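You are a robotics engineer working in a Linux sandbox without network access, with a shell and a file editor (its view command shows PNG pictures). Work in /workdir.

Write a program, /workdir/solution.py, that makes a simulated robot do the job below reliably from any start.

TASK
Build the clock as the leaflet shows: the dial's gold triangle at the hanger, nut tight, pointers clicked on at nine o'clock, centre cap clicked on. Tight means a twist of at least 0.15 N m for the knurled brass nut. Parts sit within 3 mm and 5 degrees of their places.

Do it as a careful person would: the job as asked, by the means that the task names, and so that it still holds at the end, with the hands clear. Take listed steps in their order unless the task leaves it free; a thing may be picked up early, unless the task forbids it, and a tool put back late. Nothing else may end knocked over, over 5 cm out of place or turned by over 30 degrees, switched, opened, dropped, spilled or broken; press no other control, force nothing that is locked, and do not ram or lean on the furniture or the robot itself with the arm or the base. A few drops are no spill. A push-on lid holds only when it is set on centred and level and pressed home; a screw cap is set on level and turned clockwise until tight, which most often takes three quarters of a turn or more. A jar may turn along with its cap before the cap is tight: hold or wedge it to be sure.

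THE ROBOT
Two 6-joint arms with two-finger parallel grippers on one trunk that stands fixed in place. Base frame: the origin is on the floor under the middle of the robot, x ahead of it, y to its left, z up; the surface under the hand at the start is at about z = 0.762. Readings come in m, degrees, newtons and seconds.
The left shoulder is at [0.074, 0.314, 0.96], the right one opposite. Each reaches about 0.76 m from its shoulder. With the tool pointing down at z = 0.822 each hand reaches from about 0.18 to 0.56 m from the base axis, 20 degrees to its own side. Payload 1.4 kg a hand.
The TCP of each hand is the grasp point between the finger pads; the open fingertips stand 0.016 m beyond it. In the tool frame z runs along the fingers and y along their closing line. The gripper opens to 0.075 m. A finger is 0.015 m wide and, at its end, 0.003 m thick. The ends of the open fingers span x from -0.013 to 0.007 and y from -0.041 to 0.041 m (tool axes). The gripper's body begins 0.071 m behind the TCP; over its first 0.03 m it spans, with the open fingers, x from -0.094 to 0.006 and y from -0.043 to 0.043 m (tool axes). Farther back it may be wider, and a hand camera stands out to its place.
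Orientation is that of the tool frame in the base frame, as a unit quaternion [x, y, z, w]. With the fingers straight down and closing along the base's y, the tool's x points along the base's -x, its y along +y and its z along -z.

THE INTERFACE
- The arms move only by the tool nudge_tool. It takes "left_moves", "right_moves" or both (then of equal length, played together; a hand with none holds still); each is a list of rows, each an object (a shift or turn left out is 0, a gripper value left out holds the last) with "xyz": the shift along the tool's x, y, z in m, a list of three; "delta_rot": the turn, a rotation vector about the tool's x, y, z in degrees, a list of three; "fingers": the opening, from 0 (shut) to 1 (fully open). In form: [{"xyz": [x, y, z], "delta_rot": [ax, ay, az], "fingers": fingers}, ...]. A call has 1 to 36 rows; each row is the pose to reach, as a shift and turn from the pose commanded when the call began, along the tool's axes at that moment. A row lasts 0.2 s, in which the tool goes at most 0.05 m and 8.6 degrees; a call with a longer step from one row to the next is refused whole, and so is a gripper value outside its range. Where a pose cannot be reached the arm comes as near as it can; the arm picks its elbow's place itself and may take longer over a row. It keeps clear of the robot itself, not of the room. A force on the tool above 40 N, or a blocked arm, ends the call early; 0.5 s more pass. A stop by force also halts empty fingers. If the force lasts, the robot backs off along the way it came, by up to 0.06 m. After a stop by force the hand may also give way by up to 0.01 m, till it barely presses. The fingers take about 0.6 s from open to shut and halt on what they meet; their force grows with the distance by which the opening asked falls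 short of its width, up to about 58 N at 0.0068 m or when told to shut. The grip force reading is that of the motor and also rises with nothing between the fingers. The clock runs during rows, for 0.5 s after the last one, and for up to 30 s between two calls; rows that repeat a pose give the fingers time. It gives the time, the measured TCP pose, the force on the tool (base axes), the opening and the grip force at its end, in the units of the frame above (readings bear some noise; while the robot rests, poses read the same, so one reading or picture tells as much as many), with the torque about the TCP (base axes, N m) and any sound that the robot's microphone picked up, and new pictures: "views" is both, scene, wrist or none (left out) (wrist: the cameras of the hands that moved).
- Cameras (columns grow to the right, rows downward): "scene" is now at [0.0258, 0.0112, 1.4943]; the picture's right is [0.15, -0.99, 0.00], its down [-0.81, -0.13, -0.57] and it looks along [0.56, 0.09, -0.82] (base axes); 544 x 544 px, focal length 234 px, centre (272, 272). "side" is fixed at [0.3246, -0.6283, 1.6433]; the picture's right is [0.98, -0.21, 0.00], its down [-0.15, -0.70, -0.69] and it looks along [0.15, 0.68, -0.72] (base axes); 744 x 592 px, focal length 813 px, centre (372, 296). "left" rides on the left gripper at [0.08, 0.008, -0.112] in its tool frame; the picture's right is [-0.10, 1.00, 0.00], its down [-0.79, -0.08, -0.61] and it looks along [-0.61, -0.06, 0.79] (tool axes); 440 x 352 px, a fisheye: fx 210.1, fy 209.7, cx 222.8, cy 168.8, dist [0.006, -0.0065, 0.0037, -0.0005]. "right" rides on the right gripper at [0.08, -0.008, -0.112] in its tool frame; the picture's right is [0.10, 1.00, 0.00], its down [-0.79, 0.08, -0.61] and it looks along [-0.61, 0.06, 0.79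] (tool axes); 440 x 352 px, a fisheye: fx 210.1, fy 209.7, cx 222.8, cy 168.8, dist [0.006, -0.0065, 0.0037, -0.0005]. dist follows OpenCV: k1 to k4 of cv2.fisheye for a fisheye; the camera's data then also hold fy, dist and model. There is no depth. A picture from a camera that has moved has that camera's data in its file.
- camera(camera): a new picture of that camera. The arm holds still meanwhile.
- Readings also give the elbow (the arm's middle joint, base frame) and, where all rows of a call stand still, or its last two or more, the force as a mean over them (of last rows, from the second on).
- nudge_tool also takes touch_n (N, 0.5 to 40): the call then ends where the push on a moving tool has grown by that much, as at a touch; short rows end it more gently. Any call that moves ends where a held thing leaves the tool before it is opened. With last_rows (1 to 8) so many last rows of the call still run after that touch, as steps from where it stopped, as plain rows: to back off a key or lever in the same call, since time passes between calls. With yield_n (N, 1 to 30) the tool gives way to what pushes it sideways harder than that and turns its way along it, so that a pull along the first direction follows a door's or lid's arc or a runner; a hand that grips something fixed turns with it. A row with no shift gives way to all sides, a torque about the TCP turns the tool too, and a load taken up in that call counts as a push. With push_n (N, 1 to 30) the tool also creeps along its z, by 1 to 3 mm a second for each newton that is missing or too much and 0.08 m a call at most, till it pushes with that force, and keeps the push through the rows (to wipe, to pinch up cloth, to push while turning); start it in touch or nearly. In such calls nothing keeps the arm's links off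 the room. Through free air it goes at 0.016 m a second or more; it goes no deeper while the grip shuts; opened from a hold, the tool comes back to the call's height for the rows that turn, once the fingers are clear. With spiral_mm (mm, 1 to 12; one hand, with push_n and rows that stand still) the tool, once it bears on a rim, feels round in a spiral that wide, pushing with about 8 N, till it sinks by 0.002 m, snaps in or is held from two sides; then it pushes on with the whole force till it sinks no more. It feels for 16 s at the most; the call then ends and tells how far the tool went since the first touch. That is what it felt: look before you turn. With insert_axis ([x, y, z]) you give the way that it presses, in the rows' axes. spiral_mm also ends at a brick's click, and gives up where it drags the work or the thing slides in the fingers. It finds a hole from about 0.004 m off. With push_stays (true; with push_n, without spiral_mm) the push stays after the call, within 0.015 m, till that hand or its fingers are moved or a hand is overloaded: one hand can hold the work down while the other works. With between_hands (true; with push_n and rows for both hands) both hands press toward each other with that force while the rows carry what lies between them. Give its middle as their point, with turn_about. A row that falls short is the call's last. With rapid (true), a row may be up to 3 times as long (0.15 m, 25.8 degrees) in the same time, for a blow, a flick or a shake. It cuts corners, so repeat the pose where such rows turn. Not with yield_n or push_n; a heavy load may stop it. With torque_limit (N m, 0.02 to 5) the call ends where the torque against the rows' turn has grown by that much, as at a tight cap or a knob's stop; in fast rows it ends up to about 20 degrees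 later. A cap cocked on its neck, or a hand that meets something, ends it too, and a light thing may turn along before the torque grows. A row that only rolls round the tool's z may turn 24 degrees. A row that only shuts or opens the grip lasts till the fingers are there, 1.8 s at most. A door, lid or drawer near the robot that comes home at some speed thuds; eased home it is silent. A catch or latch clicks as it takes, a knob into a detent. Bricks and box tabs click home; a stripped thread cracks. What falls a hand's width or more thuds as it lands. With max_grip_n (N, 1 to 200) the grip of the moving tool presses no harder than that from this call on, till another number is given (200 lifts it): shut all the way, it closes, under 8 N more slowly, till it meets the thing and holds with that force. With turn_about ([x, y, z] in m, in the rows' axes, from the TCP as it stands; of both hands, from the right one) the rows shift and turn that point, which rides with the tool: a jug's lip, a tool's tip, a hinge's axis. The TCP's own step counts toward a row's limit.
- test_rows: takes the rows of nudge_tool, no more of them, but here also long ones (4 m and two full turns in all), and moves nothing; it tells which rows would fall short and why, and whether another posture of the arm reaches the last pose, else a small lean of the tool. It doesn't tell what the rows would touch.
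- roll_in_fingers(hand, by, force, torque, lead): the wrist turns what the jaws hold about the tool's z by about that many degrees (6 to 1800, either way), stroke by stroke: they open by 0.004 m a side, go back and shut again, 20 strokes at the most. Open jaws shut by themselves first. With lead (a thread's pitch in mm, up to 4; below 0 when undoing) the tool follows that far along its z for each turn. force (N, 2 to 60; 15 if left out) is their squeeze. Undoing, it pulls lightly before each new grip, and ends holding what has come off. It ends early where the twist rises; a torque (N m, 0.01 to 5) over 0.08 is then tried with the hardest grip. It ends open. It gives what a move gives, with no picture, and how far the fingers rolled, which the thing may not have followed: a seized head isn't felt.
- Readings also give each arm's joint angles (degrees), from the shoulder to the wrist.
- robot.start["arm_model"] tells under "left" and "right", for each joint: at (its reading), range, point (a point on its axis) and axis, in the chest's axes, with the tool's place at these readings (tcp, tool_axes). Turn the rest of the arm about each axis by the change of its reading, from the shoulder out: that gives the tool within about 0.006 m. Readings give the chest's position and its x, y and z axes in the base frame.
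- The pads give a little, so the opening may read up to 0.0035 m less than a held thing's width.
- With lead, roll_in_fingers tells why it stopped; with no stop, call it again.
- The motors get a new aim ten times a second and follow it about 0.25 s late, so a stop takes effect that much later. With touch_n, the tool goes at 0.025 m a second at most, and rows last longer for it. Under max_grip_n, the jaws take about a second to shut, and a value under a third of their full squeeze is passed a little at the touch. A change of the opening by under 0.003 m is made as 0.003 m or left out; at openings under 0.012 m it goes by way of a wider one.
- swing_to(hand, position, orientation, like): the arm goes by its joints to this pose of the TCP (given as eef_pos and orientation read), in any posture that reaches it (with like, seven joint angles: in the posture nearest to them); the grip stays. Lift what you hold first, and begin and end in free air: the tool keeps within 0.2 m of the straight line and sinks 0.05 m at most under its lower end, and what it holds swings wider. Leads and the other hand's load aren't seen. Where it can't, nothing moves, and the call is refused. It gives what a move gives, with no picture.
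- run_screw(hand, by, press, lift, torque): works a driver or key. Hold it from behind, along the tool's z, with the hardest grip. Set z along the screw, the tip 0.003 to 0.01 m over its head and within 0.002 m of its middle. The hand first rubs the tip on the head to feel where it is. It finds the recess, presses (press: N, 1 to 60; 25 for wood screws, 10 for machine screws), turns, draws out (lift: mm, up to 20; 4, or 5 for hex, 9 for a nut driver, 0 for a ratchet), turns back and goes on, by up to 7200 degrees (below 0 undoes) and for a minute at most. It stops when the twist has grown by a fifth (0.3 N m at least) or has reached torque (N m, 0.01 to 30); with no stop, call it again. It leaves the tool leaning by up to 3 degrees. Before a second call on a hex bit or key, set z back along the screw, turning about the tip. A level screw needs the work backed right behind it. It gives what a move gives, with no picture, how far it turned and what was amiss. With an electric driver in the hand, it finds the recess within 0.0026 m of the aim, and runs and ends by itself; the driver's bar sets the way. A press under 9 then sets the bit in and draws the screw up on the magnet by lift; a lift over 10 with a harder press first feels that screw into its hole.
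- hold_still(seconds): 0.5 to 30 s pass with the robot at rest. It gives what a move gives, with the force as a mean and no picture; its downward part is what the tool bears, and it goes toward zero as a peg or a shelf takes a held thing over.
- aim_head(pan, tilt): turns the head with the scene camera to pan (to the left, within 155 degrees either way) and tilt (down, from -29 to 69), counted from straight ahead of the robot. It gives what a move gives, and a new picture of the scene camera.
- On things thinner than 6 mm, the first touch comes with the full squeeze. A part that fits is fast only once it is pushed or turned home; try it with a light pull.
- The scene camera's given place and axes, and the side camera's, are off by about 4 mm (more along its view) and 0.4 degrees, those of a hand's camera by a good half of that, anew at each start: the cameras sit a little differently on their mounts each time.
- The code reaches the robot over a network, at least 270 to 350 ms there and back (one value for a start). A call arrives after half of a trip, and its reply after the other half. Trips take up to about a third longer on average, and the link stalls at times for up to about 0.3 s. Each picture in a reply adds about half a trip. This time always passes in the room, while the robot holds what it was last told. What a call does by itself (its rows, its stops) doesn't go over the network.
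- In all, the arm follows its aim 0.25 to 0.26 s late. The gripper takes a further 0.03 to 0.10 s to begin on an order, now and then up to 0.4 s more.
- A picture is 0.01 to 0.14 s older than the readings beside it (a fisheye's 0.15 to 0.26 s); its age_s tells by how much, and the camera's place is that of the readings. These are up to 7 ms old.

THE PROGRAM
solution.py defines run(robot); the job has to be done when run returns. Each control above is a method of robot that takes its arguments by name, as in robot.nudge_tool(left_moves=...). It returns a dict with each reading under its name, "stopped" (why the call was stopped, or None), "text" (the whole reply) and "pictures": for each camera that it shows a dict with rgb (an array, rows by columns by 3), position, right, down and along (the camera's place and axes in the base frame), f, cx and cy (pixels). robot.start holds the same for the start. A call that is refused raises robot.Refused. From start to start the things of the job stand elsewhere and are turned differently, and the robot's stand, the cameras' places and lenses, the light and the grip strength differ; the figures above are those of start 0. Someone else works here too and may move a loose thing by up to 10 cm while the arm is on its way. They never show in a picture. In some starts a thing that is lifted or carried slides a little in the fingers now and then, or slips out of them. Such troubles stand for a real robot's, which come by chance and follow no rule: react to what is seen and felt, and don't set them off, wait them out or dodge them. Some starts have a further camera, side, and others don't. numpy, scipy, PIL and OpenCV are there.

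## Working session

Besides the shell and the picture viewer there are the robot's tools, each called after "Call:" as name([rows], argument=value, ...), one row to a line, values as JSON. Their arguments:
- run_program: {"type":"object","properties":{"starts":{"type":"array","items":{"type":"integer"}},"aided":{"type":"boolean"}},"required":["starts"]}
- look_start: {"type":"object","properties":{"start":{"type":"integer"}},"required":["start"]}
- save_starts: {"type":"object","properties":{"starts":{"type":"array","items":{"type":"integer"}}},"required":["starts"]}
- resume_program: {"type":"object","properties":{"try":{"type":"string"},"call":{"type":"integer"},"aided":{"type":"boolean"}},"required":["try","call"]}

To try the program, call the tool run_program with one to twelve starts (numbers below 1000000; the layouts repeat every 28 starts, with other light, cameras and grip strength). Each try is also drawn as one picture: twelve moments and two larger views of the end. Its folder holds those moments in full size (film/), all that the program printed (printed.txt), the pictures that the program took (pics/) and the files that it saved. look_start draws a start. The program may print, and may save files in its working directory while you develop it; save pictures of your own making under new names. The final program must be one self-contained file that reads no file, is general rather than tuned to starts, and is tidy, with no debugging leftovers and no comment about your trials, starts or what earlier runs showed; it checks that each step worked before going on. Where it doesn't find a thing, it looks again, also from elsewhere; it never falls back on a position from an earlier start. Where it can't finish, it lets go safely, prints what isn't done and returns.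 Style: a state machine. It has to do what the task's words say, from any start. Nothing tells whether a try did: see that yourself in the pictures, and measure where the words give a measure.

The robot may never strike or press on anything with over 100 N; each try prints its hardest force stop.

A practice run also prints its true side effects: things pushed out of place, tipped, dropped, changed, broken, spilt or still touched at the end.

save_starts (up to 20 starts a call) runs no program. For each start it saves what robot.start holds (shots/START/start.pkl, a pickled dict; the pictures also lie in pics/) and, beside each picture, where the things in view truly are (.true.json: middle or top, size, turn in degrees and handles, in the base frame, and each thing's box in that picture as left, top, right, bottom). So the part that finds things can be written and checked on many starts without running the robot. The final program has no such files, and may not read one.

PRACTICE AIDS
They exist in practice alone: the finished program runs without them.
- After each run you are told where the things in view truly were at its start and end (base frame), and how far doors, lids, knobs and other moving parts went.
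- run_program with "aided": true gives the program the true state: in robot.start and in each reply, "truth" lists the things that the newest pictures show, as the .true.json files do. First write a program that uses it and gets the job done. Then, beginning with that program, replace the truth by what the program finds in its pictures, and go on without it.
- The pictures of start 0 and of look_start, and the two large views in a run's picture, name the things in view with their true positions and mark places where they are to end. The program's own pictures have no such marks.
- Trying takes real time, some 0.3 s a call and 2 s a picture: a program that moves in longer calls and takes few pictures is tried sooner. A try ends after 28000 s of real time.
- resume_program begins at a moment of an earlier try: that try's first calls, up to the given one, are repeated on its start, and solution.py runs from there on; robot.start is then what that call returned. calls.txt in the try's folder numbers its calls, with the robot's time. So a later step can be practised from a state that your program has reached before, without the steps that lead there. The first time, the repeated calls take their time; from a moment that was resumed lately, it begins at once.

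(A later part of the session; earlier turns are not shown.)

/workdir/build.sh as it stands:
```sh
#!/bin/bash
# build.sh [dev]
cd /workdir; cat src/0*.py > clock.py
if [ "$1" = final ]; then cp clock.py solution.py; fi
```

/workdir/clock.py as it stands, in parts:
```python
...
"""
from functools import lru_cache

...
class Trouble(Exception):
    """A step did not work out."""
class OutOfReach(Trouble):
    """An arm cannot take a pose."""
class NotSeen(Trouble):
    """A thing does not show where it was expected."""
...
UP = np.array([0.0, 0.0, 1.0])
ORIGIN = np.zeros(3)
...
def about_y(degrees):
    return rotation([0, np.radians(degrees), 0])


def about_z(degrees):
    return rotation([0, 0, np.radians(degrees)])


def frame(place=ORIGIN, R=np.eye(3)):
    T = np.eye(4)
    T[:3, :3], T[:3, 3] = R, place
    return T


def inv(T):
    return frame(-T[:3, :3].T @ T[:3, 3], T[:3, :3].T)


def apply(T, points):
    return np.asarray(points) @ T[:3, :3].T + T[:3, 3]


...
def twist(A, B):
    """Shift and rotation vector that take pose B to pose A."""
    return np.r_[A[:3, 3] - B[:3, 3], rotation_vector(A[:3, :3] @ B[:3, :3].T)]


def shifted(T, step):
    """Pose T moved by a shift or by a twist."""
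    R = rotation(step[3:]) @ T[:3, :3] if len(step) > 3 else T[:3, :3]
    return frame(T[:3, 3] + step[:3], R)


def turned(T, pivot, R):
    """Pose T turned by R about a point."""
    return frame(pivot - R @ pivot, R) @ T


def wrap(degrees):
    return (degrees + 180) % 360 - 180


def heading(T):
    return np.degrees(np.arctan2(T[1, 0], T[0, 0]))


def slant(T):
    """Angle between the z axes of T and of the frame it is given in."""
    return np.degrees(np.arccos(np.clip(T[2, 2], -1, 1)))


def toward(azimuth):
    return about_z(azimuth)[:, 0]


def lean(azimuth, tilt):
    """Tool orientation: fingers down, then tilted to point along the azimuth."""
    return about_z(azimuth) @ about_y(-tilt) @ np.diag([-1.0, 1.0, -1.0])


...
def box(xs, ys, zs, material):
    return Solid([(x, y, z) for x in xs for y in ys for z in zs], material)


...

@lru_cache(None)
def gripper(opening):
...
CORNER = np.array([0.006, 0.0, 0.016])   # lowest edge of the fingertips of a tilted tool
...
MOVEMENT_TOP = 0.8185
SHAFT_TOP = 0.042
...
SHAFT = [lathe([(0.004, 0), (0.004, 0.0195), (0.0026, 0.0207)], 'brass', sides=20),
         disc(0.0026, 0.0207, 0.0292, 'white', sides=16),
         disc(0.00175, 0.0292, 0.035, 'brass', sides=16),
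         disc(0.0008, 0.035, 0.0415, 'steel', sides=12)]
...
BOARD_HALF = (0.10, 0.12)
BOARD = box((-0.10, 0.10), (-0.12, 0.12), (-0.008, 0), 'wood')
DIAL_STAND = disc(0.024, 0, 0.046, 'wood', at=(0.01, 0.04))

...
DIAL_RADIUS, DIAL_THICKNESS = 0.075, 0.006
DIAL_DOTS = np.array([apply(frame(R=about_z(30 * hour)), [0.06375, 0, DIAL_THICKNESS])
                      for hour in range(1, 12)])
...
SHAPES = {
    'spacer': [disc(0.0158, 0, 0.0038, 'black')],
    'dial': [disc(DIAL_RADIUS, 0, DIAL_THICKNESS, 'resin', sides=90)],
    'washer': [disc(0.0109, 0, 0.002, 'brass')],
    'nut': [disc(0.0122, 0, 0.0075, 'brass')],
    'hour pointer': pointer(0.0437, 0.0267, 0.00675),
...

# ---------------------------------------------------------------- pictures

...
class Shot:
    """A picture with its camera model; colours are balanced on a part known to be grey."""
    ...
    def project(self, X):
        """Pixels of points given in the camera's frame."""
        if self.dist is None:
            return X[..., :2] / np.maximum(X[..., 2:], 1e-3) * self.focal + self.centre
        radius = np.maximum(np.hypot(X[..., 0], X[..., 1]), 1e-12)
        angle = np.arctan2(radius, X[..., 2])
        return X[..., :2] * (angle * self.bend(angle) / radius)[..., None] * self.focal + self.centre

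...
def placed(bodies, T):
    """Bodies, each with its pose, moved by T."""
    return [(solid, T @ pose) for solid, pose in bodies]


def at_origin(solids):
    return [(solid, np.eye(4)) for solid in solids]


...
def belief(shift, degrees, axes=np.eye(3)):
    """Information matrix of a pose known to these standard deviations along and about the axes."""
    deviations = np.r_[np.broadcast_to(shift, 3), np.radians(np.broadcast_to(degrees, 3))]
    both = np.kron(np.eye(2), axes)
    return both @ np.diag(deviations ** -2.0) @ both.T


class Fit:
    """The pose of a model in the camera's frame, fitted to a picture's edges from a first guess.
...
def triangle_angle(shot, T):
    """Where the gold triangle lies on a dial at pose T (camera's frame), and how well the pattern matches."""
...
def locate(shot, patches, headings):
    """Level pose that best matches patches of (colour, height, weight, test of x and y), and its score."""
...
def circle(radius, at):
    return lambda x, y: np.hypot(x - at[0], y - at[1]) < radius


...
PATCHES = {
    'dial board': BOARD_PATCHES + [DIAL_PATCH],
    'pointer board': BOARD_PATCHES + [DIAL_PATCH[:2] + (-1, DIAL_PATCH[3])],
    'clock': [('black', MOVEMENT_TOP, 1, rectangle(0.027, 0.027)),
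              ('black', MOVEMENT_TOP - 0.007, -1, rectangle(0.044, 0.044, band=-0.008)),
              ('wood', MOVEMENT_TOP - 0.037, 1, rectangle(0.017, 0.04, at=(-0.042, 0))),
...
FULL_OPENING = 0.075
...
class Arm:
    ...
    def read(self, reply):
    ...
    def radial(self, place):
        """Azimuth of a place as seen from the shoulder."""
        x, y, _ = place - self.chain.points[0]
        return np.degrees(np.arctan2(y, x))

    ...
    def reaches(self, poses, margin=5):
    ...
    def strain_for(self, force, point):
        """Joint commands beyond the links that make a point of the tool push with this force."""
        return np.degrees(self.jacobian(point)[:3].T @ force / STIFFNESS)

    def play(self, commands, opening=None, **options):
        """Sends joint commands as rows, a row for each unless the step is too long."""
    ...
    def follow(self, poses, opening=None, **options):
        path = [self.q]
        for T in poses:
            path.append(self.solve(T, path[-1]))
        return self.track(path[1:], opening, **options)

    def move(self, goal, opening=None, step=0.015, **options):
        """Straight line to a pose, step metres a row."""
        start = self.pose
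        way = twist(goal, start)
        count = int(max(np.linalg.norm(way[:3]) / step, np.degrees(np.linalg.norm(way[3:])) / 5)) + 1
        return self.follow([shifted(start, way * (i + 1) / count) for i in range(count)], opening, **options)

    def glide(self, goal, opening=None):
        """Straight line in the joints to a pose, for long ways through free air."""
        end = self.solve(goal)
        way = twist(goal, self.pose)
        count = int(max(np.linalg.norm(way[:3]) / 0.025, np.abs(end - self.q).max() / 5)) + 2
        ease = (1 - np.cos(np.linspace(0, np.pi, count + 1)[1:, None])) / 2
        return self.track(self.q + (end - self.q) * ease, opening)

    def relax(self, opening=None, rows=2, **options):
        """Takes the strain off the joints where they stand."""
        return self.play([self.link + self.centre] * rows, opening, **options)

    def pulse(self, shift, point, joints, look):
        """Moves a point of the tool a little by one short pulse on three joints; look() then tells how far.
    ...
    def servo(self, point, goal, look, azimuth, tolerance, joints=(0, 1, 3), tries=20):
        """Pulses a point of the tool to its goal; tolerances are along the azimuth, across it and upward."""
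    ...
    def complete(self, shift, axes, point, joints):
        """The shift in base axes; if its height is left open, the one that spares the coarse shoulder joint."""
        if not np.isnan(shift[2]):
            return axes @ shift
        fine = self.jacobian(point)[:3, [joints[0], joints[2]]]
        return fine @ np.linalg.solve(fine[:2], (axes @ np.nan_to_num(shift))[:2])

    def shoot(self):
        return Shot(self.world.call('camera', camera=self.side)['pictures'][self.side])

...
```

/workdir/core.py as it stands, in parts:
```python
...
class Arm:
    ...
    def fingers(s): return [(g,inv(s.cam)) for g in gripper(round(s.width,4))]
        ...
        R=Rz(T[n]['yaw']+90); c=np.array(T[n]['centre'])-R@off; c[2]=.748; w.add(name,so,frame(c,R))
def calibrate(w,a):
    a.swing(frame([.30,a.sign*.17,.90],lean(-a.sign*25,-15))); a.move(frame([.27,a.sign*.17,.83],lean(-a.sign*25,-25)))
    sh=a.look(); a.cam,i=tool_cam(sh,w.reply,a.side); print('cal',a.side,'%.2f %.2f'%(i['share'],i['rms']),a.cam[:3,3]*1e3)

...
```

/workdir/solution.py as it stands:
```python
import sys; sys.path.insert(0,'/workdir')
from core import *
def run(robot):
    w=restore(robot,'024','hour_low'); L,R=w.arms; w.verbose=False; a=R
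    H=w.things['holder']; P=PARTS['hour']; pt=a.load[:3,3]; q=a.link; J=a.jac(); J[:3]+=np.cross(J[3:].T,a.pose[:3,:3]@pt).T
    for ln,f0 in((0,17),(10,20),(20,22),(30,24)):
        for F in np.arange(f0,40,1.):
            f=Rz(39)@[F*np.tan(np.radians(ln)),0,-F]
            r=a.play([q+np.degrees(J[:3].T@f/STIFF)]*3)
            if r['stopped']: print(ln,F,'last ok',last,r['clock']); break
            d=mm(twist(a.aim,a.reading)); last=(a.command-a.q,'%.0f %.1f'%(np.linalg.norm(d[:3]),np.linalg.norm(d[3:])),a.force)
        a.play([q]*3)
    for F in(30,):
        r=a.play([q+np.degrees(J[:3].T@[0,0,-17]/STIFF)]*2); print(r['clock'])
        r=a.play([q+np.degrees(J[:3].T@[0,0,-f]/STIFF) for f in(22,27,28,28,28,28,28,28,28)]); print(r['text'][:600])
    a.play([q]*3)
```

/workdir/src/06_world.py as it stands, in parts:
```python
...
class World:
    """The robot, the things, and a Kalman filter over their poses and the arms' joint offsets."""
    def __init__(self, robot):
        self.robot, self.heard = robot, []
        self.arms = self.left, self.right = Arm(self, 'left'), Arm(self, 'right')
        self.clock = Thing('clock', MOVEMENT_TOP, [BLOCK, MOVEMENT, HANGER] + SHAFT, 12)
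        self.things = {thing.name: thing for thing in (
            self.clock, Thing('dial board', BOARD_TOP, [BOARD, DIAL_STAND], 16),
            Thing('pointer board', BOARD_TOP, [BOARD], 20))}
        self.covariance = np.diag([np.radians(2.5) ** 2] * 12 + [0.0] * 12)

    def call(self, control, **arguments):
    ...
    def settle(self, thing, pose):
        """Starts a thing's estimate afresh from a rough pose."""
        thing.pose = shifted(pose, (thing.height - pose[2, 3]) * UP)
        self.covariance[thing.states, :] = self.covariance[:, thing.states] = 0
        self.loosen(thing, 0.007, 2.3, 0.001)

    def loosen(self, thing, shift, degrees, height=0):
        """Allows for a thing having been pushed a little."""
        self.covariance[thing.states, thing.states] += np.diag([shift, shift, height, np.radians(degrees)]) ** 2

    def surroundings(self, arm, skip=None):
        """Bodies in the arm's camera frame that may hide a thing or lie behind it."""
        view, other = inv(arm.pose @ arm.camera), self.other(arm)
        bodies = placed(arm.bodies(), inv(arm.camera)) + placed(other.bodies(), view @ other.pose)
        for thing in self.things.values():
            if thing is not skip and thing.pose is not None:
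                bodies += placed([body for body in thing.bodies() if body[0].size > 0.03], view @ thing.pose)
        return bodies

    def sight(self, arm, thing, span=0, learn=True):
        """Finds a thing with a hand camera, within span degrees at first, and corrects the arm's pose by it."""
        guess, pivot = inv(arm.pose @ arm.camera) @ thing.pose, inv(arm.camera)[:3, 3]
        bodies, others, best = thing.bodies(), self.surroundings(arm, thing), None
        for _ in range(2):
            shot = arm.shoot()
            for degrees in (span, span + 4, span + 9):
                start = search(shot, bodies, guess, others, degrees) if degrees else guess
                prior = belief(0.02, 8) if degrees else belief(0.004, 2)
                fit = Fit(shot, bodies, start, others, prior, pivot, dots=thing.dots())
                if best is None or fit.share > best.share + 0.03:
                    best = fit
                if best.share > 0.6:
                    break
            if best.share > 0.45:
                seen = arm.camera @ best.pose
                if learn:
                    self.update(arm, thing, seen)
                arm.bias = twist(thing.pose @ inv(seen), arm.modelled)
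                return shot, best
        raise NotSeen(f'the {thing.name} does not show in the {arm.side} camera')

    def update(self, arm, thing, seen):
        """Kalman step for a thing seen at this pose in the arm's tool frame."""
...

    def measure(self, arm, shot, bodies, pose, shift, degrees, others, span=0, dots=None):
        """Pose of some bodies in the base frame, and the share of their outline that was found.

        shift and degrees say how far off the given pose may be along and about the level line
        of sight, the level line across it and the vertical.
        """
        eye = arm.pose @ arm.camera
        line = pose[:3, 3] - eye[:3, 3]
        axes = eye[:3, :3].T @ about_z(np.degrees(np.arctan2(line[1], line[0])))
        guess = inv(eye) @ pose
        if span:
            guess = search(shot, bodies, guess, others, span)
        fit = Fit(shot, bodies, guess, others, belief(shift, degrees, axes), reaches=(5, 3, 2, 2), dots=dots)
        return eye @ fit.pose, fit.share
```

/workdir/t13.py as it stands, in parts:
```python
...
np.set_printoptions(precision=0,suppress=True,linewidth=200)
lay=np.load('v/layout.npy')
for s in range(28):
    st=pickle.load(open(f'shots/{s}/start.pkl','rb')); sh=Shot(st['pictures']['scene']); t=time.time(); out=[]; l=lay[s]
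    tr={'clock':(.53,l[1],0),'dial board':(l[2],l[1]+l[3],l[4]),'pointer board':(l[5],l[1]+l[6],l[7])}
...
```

View /workdir/v/m.png

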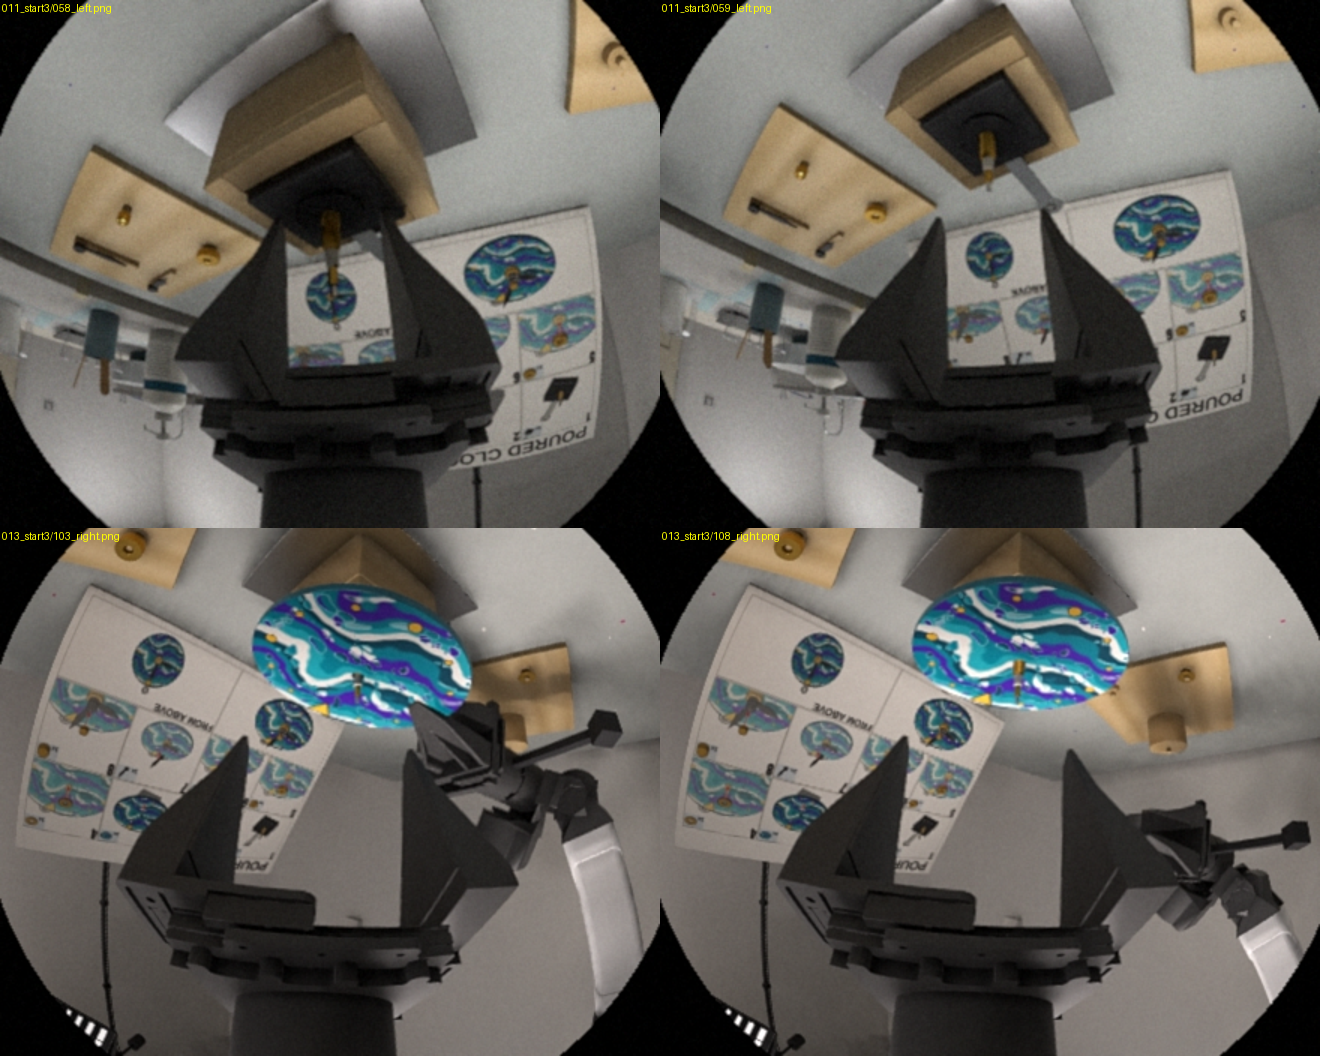

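```bash
cd /workdir && python3 - <<'EOF'
p='src/06_world.py'; s=open(p).read()
s=s.replace('''    def surroundings(self, arm, skip=None):
        """Bodies in the arm's camera frame that may hide a thing or lie behind it."""
        view, other = inv(arm.pose @ arm.camera), self.other(arm)
        bodies = placed(arm.bodies(), inv(arm.camera)) + placed(other.bodies(), view @ other.pose)
        for thing in self.things.values():
            if thing is not skip and thing.pose is not None:
                bodies += placed([body for body in thing.bodies() if body[0].size > 0.03], view @ thing.pose)
        return bodies
''','''    def surroundings(self, arm, skip=()):
        """All bodies but those of some solids, in the frame of the arm's camera."""
        bodies = [body for each in self.arms for body in placed(each.bodies(), each.pose)]
        bodies += [body for each in self.things.values() for body in placed(each.bodies(), each.pose)]
        return placed([body for body in bodies if body[0] not in skip], inv(arm.pose @ arm.camera))
''')
s=s.replace("bodies, others, best = thing.bodies(), self.surroundings(arm, thing), None","bodies, best = thing.bodies(), None\n        others = self.surroundings(arm, [solid for solid, _ in bodies])")
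s=s.replace('''    def measure(self, arm, shot, bodies, pose, shift, degrees, others, span=0, dots=None):
        """Pose of some bodies in the base frame''','''    def measure(self, arm, shot, solids, pose, shift, degrees, span=0, dots=None):
        """Pose of some solids in the base frame''')
s=s.replace("        guess = inv(eye) @ pose\n","        guess, bodies, others = inv(eye) @ pose, at_origin(solids), self.surroundings(arm, solids)\n")
s=s.replace("[BOARD, DIAL_STAND]","[board(), DIAL_STAND]").replace("[BOARD], 20","[board()], 20")
open(p,'w').write(s)
p='src/02_solids.py'; s=open(p).read()
s=s.replace("BOARD = box((-0.10, 0.10), (-0.12, 0.12), (-0.008, 0), 'wood')\n","")
s=s.replace('''@lru_cache(None)''','''def board():
    return box((-0.10, 0.10), (-0.12, 0.12), (-0.008, 0), 'wood')


@lru_cache(None)''')
open(p,'w').write(s)
EOF
cat > src/07_parts.py <<'EOF'

# ---------------------------------------------------------------- the parts

@dataclass
class Part:
    board: str
    home: np.ndarray     # pose on its board
    radius: float
    bore: float          # radius of its hole
    hold: float          # height of the fingertips over its foot
    grip: float          # newtons
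    rest: float          # height of its foot on the shaft: where the hand sets it down
    seat: float          # and where it ends
    angle: float = None  # from twelve o'clock, for a part that has to point somewhere


PARTS = {
    'spacer': Part('dial board', frame([0.05, -0.09, 0.009]), 0.016, 0.005, -0.0025, 20, 0.004, 0),
    'dial': Part('dial board', frame([0.01, 0.04, 0.046]), DIAL_RADIUS, 0.0048, 0, 40, 0.008, 0.004, 0),
    'washer': Part('dial board', frame([-0.045, -0.09, 0.009]), 0.011, 0.0046, -0.0025, 15, 0.014, 0.010),
    'nut': Part('pointer board', frame([0.05, 0.075, 0.009]), 0.0125, 0.0044, 0.002, 30, 0.016, 0.012),
    'hour pointer': Part('pointer board', frame([0.05, -0.0662, 0.009], about_z(90)),
                         0.008, 0.003, 0.003, 40, 0.0228, 0.0217, 90),
    'minute pointer': Part('pointer board', frame([-0.0662, -0.03, 0.009]),
                           0.008, 0.0021, 0.003, 40, 0.0303, 0.0292, 0),
    'cap': Part('pointer board', frame([-0.0453, 0.075, 0.009]), 0.0065, 0.0012, 0.0018, 40, 0.0382, 0.037),
}
LEDGES = [(SHAFT_TOP, 0.0008), (0.035, 0.00175), (0.0292, 0.0026), (0.0207, 0.004)]   # height, radius
TRAVEL_HEIGHT = MOVEMENT_TOP + SHAFT_TOP + 0.035


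def pinch(place, azimuth, tilt):
    """Tool pose whose fingertips reach down to a place, with the flat of the pads just over it."""
    R = lean(azimuth, tilt)
    return frame(place - np.interp(tilt, (25, 45), (0.0018, 0)) * toward(azimuth) - R @ CORNER, R)


def edgewise(centre, azimuth, dip):
    """Tool pose that takes a level dial by its faces, from the side."""
    R = about_z(azimuth) @ about_y(dip) @ lean(0, 90) @ about_z(-90)
    return frame(centre - DIAL_RADIUS * toward(azimuth) + 0.01 * R[:, 2], R)


def at_rim(centre, azimuth, gap):
    """Tool pose with the upright backs of the shut fingers a gap from the dial's rim."""
    R = lean(azimuth, 38)
    return frame(centre - (DIAL_RADIUS + gap + 0.0095) * toward(azimuth) - 0.014 * UP - R @ CORNER, R)


def aloft(T):
    """The pose above T with the fingertips at travelling height."""
    return shifted(T, (TRAVEL_HEIGHT - apply(T, CORNER)[2]) * UP)


def slack(part, height):
    """How far off the shaft's axis a part at this height may be before its next step down."""
    ahead = [radius for top, radius in LEDGES if max(part.rest, height - 0.006) < top < height + 0.0015]
    return np.clip(0.45 * (part.bore - max(ahead)), 0.0004, 0.0012) if ahead else 0.0012

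EOF
sed -i 's/^from functools import lru_cache/from collections import Counter\nfrom dataclasses import dataclass\nfrom functools import lru_cache/' src/01_geometry.py
cat > src/08_job.py <<'EOF'

# ---------------------------------------------------------------- the job

class Job:
    """The state machine. Each state is a method that returns the name of the next one."""

    def __init__(self, robot):
        self.world = World(robot)
        self.clock = self.world.clock
        self.todo = list(PARTS)
        self.state, self.failures = 'survey', Counter()
        self.arm, self.grasp = None, None   # the hand at work; its tilt and its azimuth at the shaft

    def run(self):
        while self.state:
            try:
                self.state = self.step()
            except (Trouble, self.world.robot.Refused) as trouble:
                print(f'{self.state} ({self.name}): {trouble}')
                self.state = None

    def step(self):
        return getattr(self, self.state)()

    @property
    def name(self):
        return self.todo[0] if self.todo else 'clock'

    @property
    def shaft(self):
        return self.clock.pose[:3, 3]

    def on_shaft(self, height):
        return self.shaft + height * UP

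    # ---- getting about

    def rise(self, arm):
        if apply(arm.pose, CORNER)[2] < TRAVEL_HEIGHT - 0.008:
            arm.move(aloft(arm.pose))

    def park(self, arm, wide=False):
        goal = frame([0.25, 0.46 * arm.sign, 1.0] if wide else [0.30, 0.30 * arm.sign, 0.97], lean(0, 0))
        if np.linalg.norm(arm.pose[:3, 3] - goal[:3, 3]) > 0.07:
            self.rise(arm)
            arm.glide(goal)

    def take_over(self, arm):
        """Makes this the hand at work, with the other one out of its way."""
        other = self.world.other(arm)
        if other.pose[0, 3] > 0.33 or abs(other.pose[1, 3]) < 0.25:
            self.park(other)
        self.arm = arm

    # ---- states: finding things

    def survey(self):
        world = self.world
        for arm in world.arms:
            self.park(arm, wide=True)
        for name, part in PARTS.items():
            world.things[part.board].parts[name] = part.home
        for thing in world.things.values():
            self.find(thing, PATCHES[thing.name], np.arange(-45, 46, 3))
        return 'calibrate'

    def find(self, thing, patches, headings):
        """Finds a thing with the head camera, turning the head if need be."""
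        least = 0.65 * sum(max(weight, 0) for _, _, weight, _ in patches)
        for pan in (0, 20, -20):
            if self.world.head_view is None or pan:
                self.world.head_view = Shot(self.world.call('aim_head', pan=pan, tilt=55)['pictures']['scene'])
            pose, score = locate(self.world.head_view, patches, headings)
            if score > least:
                return self.world.settle(thing, pose)
        raise NotSeen(f'the {thing.name} does not show from the head')

    def calibrate(self):
        """Finds each camera's place on its hand from the open fingers over the bare bench."""
        for arm in self.world.arms:
            for y, azimuth in ((0.17, -25), (0.12, -45), (0.22, -10)):
                arm.glide(frame([0.27, y * arm.sign, 0.84], lean(azimuth * arm.sign, -25)), FULL_OPENING)
                bodies, guess = arm.bodies(), inv(arm.camera)
                fit = Fit(arm.shoot(), bodies[:4], guess, placed(bodies[4:], guess), belief(0.003, 0.23),
                          pivot=ORIGIN, reaches=(10, 7, 4, 3, 2, 2))
                if fit.share > 0.6:
                    arm.camera = inv(fit.pose)
                    break
            else:
                raise NotSeen(f'the {arm.side} fingers do not show clearly')
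            self.park(arm)
        return 'choose'

    def choose(self):
        if not self.todo:
            return 'finish'
        return 'fetch_dial' if self.name == 'dial' else 'fetch'

    def done(self):
        print(f'{self.todo.pop(0)}: done')
        return 'choose'

    # ---- states: the small parts

    def plan(self, arm, source, part):
        """The least tilt, and azimuths on the board and at the shaft, at which the arm can move a part."""
        place, ahead = source[:3, 3], arm.radial(self.shaft)
        if part.angle is None:
            pairs = [(arm.radial(place), ahead)]
        else:
            tip = heading(self.clock.pose) + part.angle
            clear = [azimuth for azimuth in ahead + np.array([0, 5, -5, 10, -10, 15, -15, 20, -20])
                     if abs(wrap(tip - azimuth)) < 46]    # no finger over the blade
            pairs = [(azimuth + wrap(heading(source) - tip), azimuth) for azimuth in clear]
        for tilt in range(26, 57, 2):
            for there, here in pairs:
                ends = pinch(place, there, tilt), pinch(self.on_shaft(part.seat), here, tilt)
                if all(arm.reaches([T, aloft(T)]) for T in ends):
                    return tilt, there, here
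        raise OutOfReach(f'the {arm.side} arm cannot carry the {self.name} level')

    def fetch(self):
        world, name, part = self.world, self.name, PARTS[self.name]
        board = world.things[part.board]
        arm = world.left if board.pose[1, 3] > self.shaft[1] else world.right
        self.take_over(arm)
        tilt, azimuth, _ = self.plan(arm, board.place(name), part)

        def goal(height):
            return pinch(board.place(name)[:3, 3] + (part.hold + height) * UP, azimuth, tilt)

        self.rise(arm)
        arm.glide(aloft(goal(0)), 2 * part.radius + 0.02)
        world.sight(arm, board, span=9)
        tilt, azimuth, at_shaft = self.plan(arm, board.place(name), part)
        for height, step, span in ((0.045, 0.02, 3), (0.016, 0.012, 0), (0.003, 0.004, 0)):
            arm.move(goal(height), step=step)
            _, fit = world.sight(arm, board, span)
        arm.servo(CORNER, apply(goal(0), CORNER), lambda: world.sight(arm, board, learn=False),
                  azimuth, (0.0008, 0.0007, 0.0007))
        arm.play([arm.command] * 6, 0, max_grip_n=part.grip)
        if abs(arm.opening - 2 * part.radius + 0.001) > 0.003:
            raise Trouble(f'the fingers closed to {arm.opening * 1000:.0f} mm')
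        world.sight(arm, board, learn=False)
        arm.part, arm.load = name, inv(arm.pose) @ board.place(name)
        del board.parts[name]
        arm.move(shifted(arm.pose, 0.03 * UP), step=0.004)
        world.loosen(board, 0.001, 0.5)
        self.check_load(arm, arm.shoot())
        self.grasp = tilt, at_shaft
        return 'thread'

    def check_load(self, arm, shot):
        """Measures how the part sits in the fingers."""
        if arm.opening < PARTS[arm.part].radius:
            raise Trouble(f'the {arm.part} has left the fingers')
        pose, share = self.world.measure(arm, shot, SHAPES[arm.part], arm.pose @ arm.load,
                                         (0.0001, 0.001, 0.001), 3)
        if share > 0.4:
            arm.load = inv(arm.pose) @ pose

    def thread(self):
        world, arm, part = self.world, self.arm, PARTS[self.name]
        tilt, azimuth = self.grasp

        def goal(height):
            R = lean(azimuth, tilt)
            if part.angle is not None:
                R = about_z(heading(self.clock.pose) + part.angle - heading(frame(R=R) @ arm.load)) @ R
            return frame(self.on_shaft(height) - R @ arm.load[:3, 3], R)

        self.rise(arm)
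        arm.glide(aloft(goal(0)))
        shot, _ = world.sight(arm, self.clock, span=9)
        self.check_load(arm, shot)
        for height, step in ((0.018, 0.012), (0.007, 0.004)):
            arm.move(goal(SHAFT_TOP + height), step=step)
            shot, _ = world.sight(arm, self.clock)
        self.check_load(arm, shot)
        self.centre_dial(arm, shot)
        self.lower(arm, lambda: world.sight(arm, self.clock, learn=False), (0, 1, 3))
        return {'spacer': 'release', 'washer': 'release', 'nut': 'start_nut'}.get(self.name, 'press')

    def lower(self, arm, look, joints):
        """Lowers the held part round the shaft; where it catches on a ledge, tries again a little aside."""
        part, point = PARTS[arm.part], arm.load[:3, 3]
        axes = about_z(arm.radial(self.shaft))
        for aim in 0.0007 * np.array([(0, 0), (1, 0), (-1, 0), (0, 1), (0, -1), (2, 0), (-2, 0),
                                      (1, 1), (-1, -1), (1, -1), (-1, 1)]):
            stalls, kick = 0, arm.kick.copy()
            for _ in range(70):
                at = (apply(arm.pose, point) - self.shaft) @ axes
                error, left = aim - at[:2], at[2] - part.rest
                if left < 0.001 or stalls == 3:
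                    break
                descend = np.abs(error).max() < slack(part, at[2])
                shift = np.r_[np.clip(0.85 * error, -0.003, 0.003), -min(left, 0.004) if descend else np.nan]
                arm.pulse(arm.complete(shift, axes, point, joints), point, list(joints), look)
                if descend:
                    stalls = stalls + 1 if apply(arm.pose, point)[2] - self.shaft[2] > at[2] - 0.0004 else 0
                    kick = kick if stalls else arm.kick.copy()
            arm.kick = kick
            if left < 0.0022:
                return
            arm.servo(point, apply(arm.pose, point) + 0.003 * UP, look, 0, (0.002, 0.002, 0.002), joints)
        raise Trouble('it does not go down the shaft')

    def let_go(self, arm, height):
        """Opens the fingers, notes the part at this height on the shaft and lifts the hand away."""
        name, part = arm.part, PARTS[arm.part]
        angle = heading(inv(self.clock.pose) @ arm.pose @ arm.load)
        arm.relax()
        arm.relax(2 * part.radius + 0.014, rows=3)
        arm.part, self.clock.parts[name] = None, frame(height * UP, about_z(angle))
        arm.move(shifted(arm.pose, 0.03 * UP), step=0.006)

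    def release(self):
        self.let_go(self.arm, PARTS[self.name].seat)
        self.inspect(self.arm, self.name)
        return 'done'

    def inspect(self, arm, name):
        """Measures a part on the shaft and returns its pose in the clock's frame."""
        shot, _ = self.world.sight(arm, self.clock)
        pose, share = self.world.measure(arm, shot, SHAPES[name], self.clock.place(name),
                                         (0.0003, 0.001, 0.002), (0.5, 0.5, 5))
        pose = inv(self.clock.pose) @ pose
        return pose, share

    def centre_dial(self, arm, shot):
        """The dial's hole is wide, so the shaft is measured against the dial, which serves as the landmark."""
        if 'dial' not in self.clock.parts:
            return
        pose, share = self.world.measure(arm, shot, SHAFT, self.clock.pose, (0.0001, 0.002, 0.0002), 0.1)
        if share > 0.5:
            shift = (inv(self.clock.pose) @ pose)[:3, 3] * [1, 1, 0]
            self.clock.parts['dial'] = shifted(self.clock.parts['dial'], -shift)
            arm.bias[:3] -= self.clock.pose[:3, :3] @ shift

EOF
cat > src/09_job2.py <<'EOF'
    # ---- states: the dial

    def fetch_dial(self):
        world, arm, part = self.world, self.world.left, PARTS['dial']
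        board = world.things[part.board]
        self.take_over(arm)

        def goal(back, up):
            centre = apply(board.place('dial'), DIAL_THICKNESS / 2 * UP)
            return shifted(edgewise(centre, azimuth, 10), up * UP - back * toward(azimuth))

        for azimuth in range(0, -80, -3):
            if arm.reaches([goal(0.04, 0.09), goal(0.04, 0.01), goal(0, 0), goal(0, 0.1)], margin=8):
                break
        self.rise(arm)
        arm.glide(goal(0.04, 0.09), 0.032)
        world.sight(arm, board, span=9)
        for back, up, step in ((0.04, 0.012, 0.02), (0.02, 0.003, 0.012), (0, 0.002, 0.006)):
            arm.move(goal(back, up), step=step)
            world.sight(arm, board)
        start = arm.pose
        arm.load = inv(edgewise(DIAL_THICKNESS / 2 * UP, 0, 0))
        for opening, up in ((0.022, 0.003), (0.014, 0.006), (0, 0.008)):
            arm.move(shifted(start, up * UP), opening, strain=0, max_grip_n=part.grip)
            arm.play([arm.command] * 3, opening)
        if not 0.002 < arm.opening < 0.009:
            raise Trouble(f'the fingers closed to {arm.opening * 1000:.0f} mm')
        arm.part = 'dial'
        del board.parts['dial']
        arm.move(shifted(arm.pose, 0.03 * UP), step=0.006)
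        arm.move(shifted(start, 0.1 * UP))
        world.loosen(board, 0.001, 0.5)
        return 'watch'

    def watch(self):
        """Stations the right camera over the clock: the hand that holds the dial sees only its edge."""
        arm = self.world.right
        azimuth = arm.radial(self.shaft)
        for back, tilt in ((0.06, 40), (0.07, 45), (0.085, 48), (0.1, 50)):
            post = frame(self.on_shaft(0.125) - back * toward(azimuth), lean(azimuth, tilt))
            if arm.reaches([post]):
                break
        arm.glide(post, FULL_OPENING)
        self.world.sight(arm, self.clock, span=9)
        self.world.sight(arm, self.clock)
        return 'thread_dial'

    def see_dial(self, guess, span=0):
        """The dial's pose from the right camera, with x toward the triangle."""
        world, arm = self.world, self.world.right
        for wider in (0, 4, 9):
            shot = arm.shoot()
            pose, share = world.measure(arm, shot, SHAPES['dial'], guess, 0.01, (5, 5, 1), span + wider)
            angle, match = triangle_angle(shot, inv(arm.pose @ arm.camera) @ pose)
            pose, share = world.measure(arm, shot, SHAPES['dial'], pose @ frame(R=about_z(angle)),
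                                        0.005, 3, dots=DIAL_DOTS)
            if share > 0.5 and match > 0.15:
                return pose
        raise NotSeen('the dial does not show in the right camera')

    def thread_dial(self):
        arm, part = self.world.left, PARTS['dial']

        def goal(height):
            R = edgewise(ORIGIN, azimuth, dip)[:3, :3]
            return frame(self.on_shaft(height) - R @ arm.load[:3, 3], R)

        def look():
            expected = arm.pose @ arm.load
            arm.bias[:3] += (self.see_dial(expected) - expected)[:3, 3]

        for dip, azimuth in ((dip, azimuth) for dip in range(3, 13) for azimuth in range(-90, -40, 3)):
            if arm.reaches([goal(SHAFT_TOP + 0.025), goal(part.seat), shifted(goal(part.seat), -0.045 * toward(azimuth))]):
                break
        arm.glide(goal(SHAFT_TOP + 0.025))
        arm.load = inv(arm.pose) @ self.see_dial(arm.pose @ arm.load, span=5)
        for height, step in ((0.014, 0.008), (0.006, 0.004)):
            arm.move(goal(SHAFT_TOP + height), step=step)
            look()
        self.lower(arm, look, (0, 1, 4))
        dial = arm.pose @ arm.load
        for opening in (0.012, 0.024):
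            arm.relax(opening, rows=3)
        arm.part = None
        arm.move(shifted(arm.pose, -0.045 * toward(azimuth)), step=0.006)
        arm.move(shifted(arm.pose, 0.075 * UP - 0.02 * toward(azimuth)))
        self.note_dial(frame(self.on_shaft(part.seat), about_z(heading(dial))))
        self.clock.solids = SHAFT
        return 'turn_dial'

    def note_dial(self, guess):
        """Checks that the dial lies flat on the spacer and returns its angle from the hanger."""
        pose = inv(self.clock.pose) @ self.see_dial(guess)
        seat = PARTS['dial'].seat * UP
        if np.linalg.norm(pose[:3, 3] - seat) > 0.005 or slant(pose) > 4:
            raise Trouble('the dial does not lie flat on the spacer')
        self.clock.parts['dial'] = frame(seat, about_z(heading(pose)))
        return heading(pose)

    def turn_dial(self):
        """Rubs the dial's rim round with the shut fingers till the triangle is at the hanger."""
        world, arm = self.world, self.world.left
        angle = heading(self.clock.parts['dial'])
        if abs(angle) < 1.5:
            return 'done'
        centre = self.on_shaft(PARTS['dial'].seat + DIAL_THICKNESS / 2)
        azimuth = arm.radial(centre) - 20 + np.clip(angle, -50, 50) / 2
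        self.rise(arm)
        arm.glide(aloft(at_rim(centre, azimuth, 0.015)), 0)
        world.sight(arm, self.clock, span=5)
        arm.move(at_rim(centre, azimuth, 0.012))
        world.sight(arm, self.clock)
        arm.move(at_rim(centre, azimuth, 0), step=0.003, strain=0)
        travel = 0
        for _ in range(6):
            angle = self.note_dial(self.clock.place('dial'))
            if abs(angle) < 0.8 or abs(travel) >= 50:
                break
            by = -np.clip(0.9 * angle, -50, 50)
            arc = [at_rim(centre, azimuth + a, -0.001) for a in np.linspace(0, by, int(abs(by) / 3) + 2)[1:]]
            arm.follow(arc, strain=arm.strain_for(1.5 * toward(azimuth + by / 2), CORNER))
            azimuth, travel = azimuth + by, travel + by
        arm.move(shifted(arm.pose, -0.012 * toward(azimuth)), step=0.004, strain=0)
        self.rise(arm)
        self.note_dial(self.clock.place('dial'))
        return 'turn_dial'

    # ---- states: the nut

    def stroke(self, arm, by, push):
        """Turns the gripped nut clockwise about the shaft."""
        start, axis = arm.pose, self.on_shaft(heading(self.clock.pose) * 0 + 0.018)
        arc = [turned(start, axis, about_z(-a)) for a in np.linspace(0, by, int(by / 4.5) + 2)[1:]]
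        return arm.follow(arc, strain=arm.strain_for(-push * UP, apply(inv(start), axis)))

    def start_nut(self):
        self.stroke(self.arm, 15, 3)
        self.let_go(self.arm, PARTS['nut'].rest)
        return 'tighten'

    def sweep(self):
        """The arm, tilt and range of azimuths that give the longest stroke round the nut."""
        options = []
        for arm in self.world.arms:
            ahead = arm.radial(self.shaft)
            for tilt in (30, 36, 42):
                half = 0
                while half < 65 and all(arm.reaches([pinch(self.on_shaft(height), ahead + way * (half + 5), tilt)
                                                     for height in (0.013, 0.026)]) for way in (1, -1)):
                    half += 5
                options.append((half - 0.1 * tilt, arm, tilt, ahead + half, ahead - half))
        return max(options, key=lambda option: option[0])[1:]

    def tighten(self):
        world, part = self.world, PARTS['nut']
        arm, tilt, first, last = self.sweep()
        self.take_over(arm)
        opening = 2 * part.radius + 0.013

        def goal(azimuth, height):
            return pinch(self.clock.place('nut')[:3, 3] + (part.hold + height) * UP, azimuth, tilt)

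        self.rise(arm)
        azimuth = (first + last) / 2
        arm.glide(aloft(goal(azimuth, 0)), opening)
        world.sight(arm, self.clock, span=9)
        arm.move(goal(azimuth, 0.02))
        shot, _ = world.sight(arm, self.clock)
        self.centre_dial(arm, shot)
        for _ in range(int(2600 / (first - last))):
            arm.follow([goal(a, 0.003) for a in np.linspace(azimuth, first, int((first - azimuth) / 7) + 2)], opening)
            world.sight(arm, self.clock)
            arm.servo(CORNER, apply(goal(first, 0.0005), CORNER), lambda: world.sight(arm, self.clock, learn=False),
                      first, (0.0013, 0.0011, 0.0014))
            arm.relax(0, rows=5, max_grip_n=15)
            self.stroke(arm, first - last, 1.5)
            twist_felt = arm.torque[2]
            world.sight(arm, self.clock)
            arm.relax()
            arm.relax(opening, rows=3)
            azimuth = last
            height = max(part.seat, self.clock.parts['nut'][2, 3] - 0.00075 * (first - last) / 360)
            self.clock.parts['nut'] = frame(height * UP)
            if twist_felt > 0.25:
                break
        else:
            raise Trouble('the nut does not come tight')
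        arm.move(shifted(arm.pose, 0.03 * UP), step=0.006)
        self.inspect(arm, 'nut')
        return 'done'

    # ---- states: pointers and cap

    def press(self):
        """Presses the held part down till it clicks."""
        world, arm = self.world, self.arm
        point, at, outward = arm.load[:3, 3], arm.link, toward(arm.radial(self.shaft))
        world.heard.clear()
        for force, spread in ((6, 0), (12, 0), (16, 0), (19, 0.1), (22, 0.18), (25, 0.25), (28, 0.36)):
            reply = arm.play([at + arm.strain_for(force * (spread * outward - UP), point)] * 3)
            if reply['stopped'] or any('snap' in sound for sound in world.heard):
                break
        arm.play([at] * 3)
        if not any('snap' in sound for sound in world.heard):
            raise Trouble('it does not click')
        world.sight(arm, self.clock, learn=False)
        return 'release'

    def finish(self):
        for arm in self.world.arms:
            self.park(arm)
        print('the clock is built')


def run(robot):
    Job(robot).run()
EOF
sed -i 's/self.robot, self.heard = robot, \[\]/self.robot, self.heard, self.head_view = robot, [], None/' src/06_world.py
cat > dev.py <<'EOF'
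"""dev harness: logs, overlays, pickles"""
import sys,pickle,glob,time,traceback,os
sys.path.insert(0,'/workdir')
import clock as C
from clock import *
np.set_printoptions(precision=1,suppress=True,linewidth=190)
S=dict(calls=0,job=None,verbose=False,draw=True,stop=None,reply=None,pics=0)
def mm(x): return np.r_[x[:3]*1e3,np.degrees(x[3:])]
def wrapm(cls,name):
    def deco(f):
        old=getattr(cls,name)
        setattr(cls,name,lambda self,*a,**k:f(old,self,*a,**k))
    return deco
C.World.__getstate__=lambda s:{k:(None if k=='head_view' else v) for k,v in s.__dict__.items() if k!='robot'}
_ids={id(s):(n,i) for n,ss in list(SHAPES.items())+[('SHAFT',SHAFT)] for i,s in enumerate(ss)}
class P(pickle.Pickler):
    def persistent_id(s,o): return _ids.get(id(o)) if isinstance(o,Solid) else None
class U(pickle.Unpickler):
    def persistent_load(s,p): return (SHAFT if p[0]=='SHAFT' else SHAPES[p[0]])[p[1]]
@wrapm(C.World,'call')
def _(old,w,control,**k):
    r=old(w,control,**k); S['calls']+=1
    if r.get('pictures'): S['pics']+=1
    if 'clock' in r: S['reply']=r
    if r.get('truth'): S['truth']={**S.get('truth',{}),**{t['name']:(S['calls'],t) for t in r['truth']}}
    if r.get('stopped'): print('   STOP',S['calls'],r['stopped'])
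    for key in r:
        if key not in w.robot.start and key not in('stopped','pictures','truth') and 'allow' not in key and 'mean' not in key and 'so far' not in key and 'camera' not in key: print('   +',S['calls'],key,r[key])
    return r
def truth(*names):
    for n,(c,t) in S.get('truth',{}).items():
        if any(x in n for x in names) and c>=S['calls']-1: print('      T',n[-12:],np.array(t['centre'])*1e3,'yaw',t.get('yaw'),'tilt',t.get('tilt'),t.get('foot_top_z'))
def overlay(shot,fit,tag,others=()):
    if not S['draw']: return
    s=2; im=cv2.resize(shot.rgb,None,fx=s,fy=s,interpolation=cv2.INTER_CUBIC).clip(0,255).astype(np.uint8)
    if hasattr(fit,'points'):
        for u,g in zip(shot.project(apply(fit.pose,fit.points)),fit.found): cv2.circle(im,tuple(np.round((u+.5)*s-.5).astype(int)),1,(0,255,0) if g else (255,0,0),-1)
    cv2.imwrite(f'd{S["calls"]:04d}_{tag}.jpg',im[:,:,::-1],[1,80])
@wrapm(C.Fit,'__init__')
def _(old,f,shot,*a,**k): old(f,shot,*a,**k); S['fit']=f
@wrapm(C.World,'sight')
def _(old,w,arm,thing,span=0,learn=True):
    before=inv(thing.pose)@arm.pose
    try: shot,fit=old(w,arm,thing,span,learn)
    except NotSeen: overlay(S['shot'],S['fit'],'FAIL'); raise
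    if learn or fit.share<.6: overlay(shot,fit,thing.name.split()[0])
    if learn or fit.share<.6: print(f'   sight {S["calls"]} {arm.side[0]} {thing.name[:5]} {fit.share:.2f} n{len(fit.found)} jump',mm(twist(inv(thing.pose)@arm.pose,before)))
    return shot,fit
@wrapm(C.Arm,'shoot')
def _(old,a): S['shot']=old(a); return S['shot']
@wrapm(C.World,'measure')
def _(old,w,arm,shot,solids,pose,*a,**k):
    T,share=old(w,arm,shot,solids,pose,*a,**k); n=_ids[id(solids[0])][0]
    if n!='dial' or 'dots' in k:
        overlay(shot,S['fit'],'m_'+n.split()[0]); X=inv(w.clock.pose)@T
        if n!='dial' or not S.get('inpulse'): print(f'   measure {S["calls"]} {n} {share:.2f} n{len(S["fit"].found)} d',mm(twist(T,pose)),'at',X[:3,3]*1e3,'hd %.1f sl %.1f'%(heading(X),slant(X))); truth(n.split()[0] if n!='cap' else 'centre cap')
    return T,share
@wrapm(C.Arm,'pulse')
def _(old,a,shift,point,joints,look):
    p0=apply(a.pose,point); S['inpulse']=1
    try: old(a,shift,point,joints,look)
    finally: S['inpulse']=0
    p=apply(a.pose,point); F=about_z(a.radial(p)); sh=a.world.clock.pose[:3,3]
    if S['verbose']: print('      pulse',S['calls'],'want',shift@F*1e3,'got',(p-p0)@F*1e3,*(('at',(p-sh)@F*1e3) if np.linalg.norm((p-sh)[:2])<.03 else ()),'kick',np.round(a.kick[:,joints].ravel()*100).astype(int),'%.2f'%S['fit'].share)
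@wrapm(C.Arm,'servo')
def _(old,a,point,goal,look,az,*b,**k):
    c=S['calls']; ok=old(a,point,goal,look,az,*b,**k); print('   servo',ok,(S['calls']-c)//2,'err',(goal-apply(a.pose,point))@about_z(az)*1e3); return ok
@wrapm(C.Job,'lower')
def _(old,j,arm,*a):
    c=S['calls']; old(j,arm,*a); X=inv(j.clock.pose)@arm.pose@arm.load; print('   lowered',(S['calls']-c)//2,X[:3,3]*1e3,'hd %.1f'%heading(X))
@wrapm(C.Job,'plan')
def _(old,j,*a): r=old(j,*a); print('   plan',np.array(r)); return r
@wrapm(C.Job,'sweep')
def _(old,j,*a): r=old(j,*a); print('   sweep',r[0].side,np.array(r[1:])); return r
@wrapm(C.Job,'stroke')
def _(old,j,arm,*a,**k):
    t0=arm.torque[2]; r=old(j,arm,*a,**k); print('   stroke',S['calls'],'torque %.2f -> %.2f'%(t0,arm.torque[2]),'F',np.array(r[arm.side+'_force']),'open %.1f'%(arm.opening*1e3)); return r
class Stop(Exception): pass
@wrapm(C.Job,'step')
def _(old,j):
    tag=j.state+'_'+j.name.split()[0]
    if j.state not in('choose','done'):
        with open(f'j{S["calls"]:04d}_{tag}.pkl','wb') as f: P(f).dump(j)
        print(f'== {tag} call {S["calls"]} pics {S["pics"]} t {S["reply"]["clock"] if S["reply"] else 0} real {time.time()-S["t0"]:.0f}')
    if S['stop'] and tag.startswith(S['stop']): raise Stop
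    return old(j)
def load(run,call,robot=None):
    j=U(open(sorted(glob.glob(f'/workdir/runs/{run}*/j{call:04d}_*.pkl'),key=os.path.getmtime)[-1],'rb')).load(); j.world.robot=robot; S['calls']=call; return j
def go(robot,run=None,call=0,state=None,**k):
    S.update(k); S['t0']=time.time()
    j=load(run,call,robot) if run else Job(robot)
    if state: j.state=state
    try: j.run()
    except Stop: pass
    except Exception: traceback.print_exc(file=sys.stdout)
    print('END call',S['calls'],'pics',S['pics'],'real %.0f'%(time.time()-S['t0']),'cpu %.0f'%time.process_time()); return j
EOF
./build.sh
cat > t15.py <<'EOF'
import pickle,time
from clock import *
np.set_printoptions(precision=0,suppress=True,linewidth=200)
lay=np.load('v/layout.npy')
class R: pass
for s in (0,1,2,3,9,12,16,24,27):
    r=R(); r.start=pickle.load(open(f'shots/{s}/start.pkl','rb')); j=Job(r); w=j.world; l=lay[s]; t=time.time()
    for n,(x,y,a) in {'clock':(.53,l[1],0),'dial board':(l[2],l[1]+l[3],l[4]),'pointer board':(l[5],l[1]+l[6],l[7])}.items(): w.settle(w.things[n],frame([x,y,0],about_z(a)))
    out=[]
    for n,p in PARTS.items():
        if n=='dial': continue
        b=w.things[p.board]; out.append(np.array(j.plan(w.left if 'dial' in p.board else w.right,b.pose@p.home,p)))
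    a,*rest=j.sweep(); arm=w.left; b=w.things['dial board']; c=apply(b.pose,[.01,.04,.049])
    g=lambda back,up:shifted(edgewise(c,az,10), up * UP - back * toward(az))
    for az in range(0,-80,-3):
        if arm.reaches([g(0.04, 0.09), g(0.04, 0.01), g(0, 0), g(0, 0.1)], margin=8): break
    for dip,az2 in ((d,a) for d in range(3,13) for a in range(-90,-40,3)):
        G=lambda h:edgewise(j.on_shaft(h),az2,dip)
        if arm.reaches([G(.07),G(.007),shifted(G(.007),-.045*toward(az2))]): break
    print(s,'y %.2f'%l[1],*out,a.side,np.array(rest),'dial',az,dip,az2,'%.1fs'%(time.time()-t))
EOF
python3 t15.py
```

```text
0 y 0.16 [ 26.   3. -17.] [ 26.   7. -17.] [46. 26. 44.] [46. 42. 44.] [46. 42. 44.] [46. 31. 44.] left [ 30.  48. -82.] dial -12 3 -63 1.7s
1 y -0.04 [ 30. -15. -36.] [ 30. -15. -36.] [26.  9. 29.] [36. 54. 49.] [26. 34. 29.] [26. 10. 29.] right [ 30.  94. -36.] dial -30 3 -90 0.5s
2 y 0.01 [ 26. -10. -32.] [ 26. -10. -32.] [26. 13. 33.] [26. 47. 48.] [26. 32. 33.] [26. 15. 33.] left [ 36.  33. -97.] dial -27 3 -84 0.6s
3 y 0.06 [ 26.  -6. -27.] [ 26.  -5. -27.] [32. 19. 37.] [32. 50. 47.] [32. 40. 37.] [32. 22. 37.] left [ 30.  38. -92.] dial -21 3 -78 0.7s
9 y -0.04 [ 30. -16. -36.] [ 30. -20. -36.] [26.  5. 29.] [26. 47. 49.] [26. 27. 29.] [26.  6. 29.] right [ 30.  94. -36.] dial -33 3 -90 0.5s
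12 y 0.06 [ 26.  -5. -27.] [ 26.  -7. -27.] [32. 22. 37.] [32. 66. 47.] [32. 56. 37.] [32. 23. 37.] left [ 30.  38. -92.] dial -21 3 -78 0.8s
16 y 0.11 [ 26.  -0. -22.] [ 26.   0. -22.] [40. 20. 41.] [40. 36. 46.] [40. 31. 41.] [40. 26. 41.] left [ 30.  43. -87.] dial -15 3 -72 1.4s
24 y 0.01 [ 26.  -9. -32.] [ 26. -12. -32.] [26. 16. 33.] [26. 56. 48.] [26. 41. 33.] [26. 18. 33.] left [ 36.  33. -97.] dial -27 3 -84 0.4s
27 y 0.06 [ 26.  -8. -27.] [ 26.  -9. -27.] [32. 20. 37.] [32. 64. 47.] [32. 54. 37.] [32. 21. 37.] left [ 30.  38. -92.] dial -24 3 -78 0.7s
```

```bash
cd /workdir && cat > solution.py <<'EOF'
import sys; sys.path.insert(0,'/workdir')
import dev
def run(robot): dev.go(robot,verbose=True)
EOF
```

```text
(no output)
```

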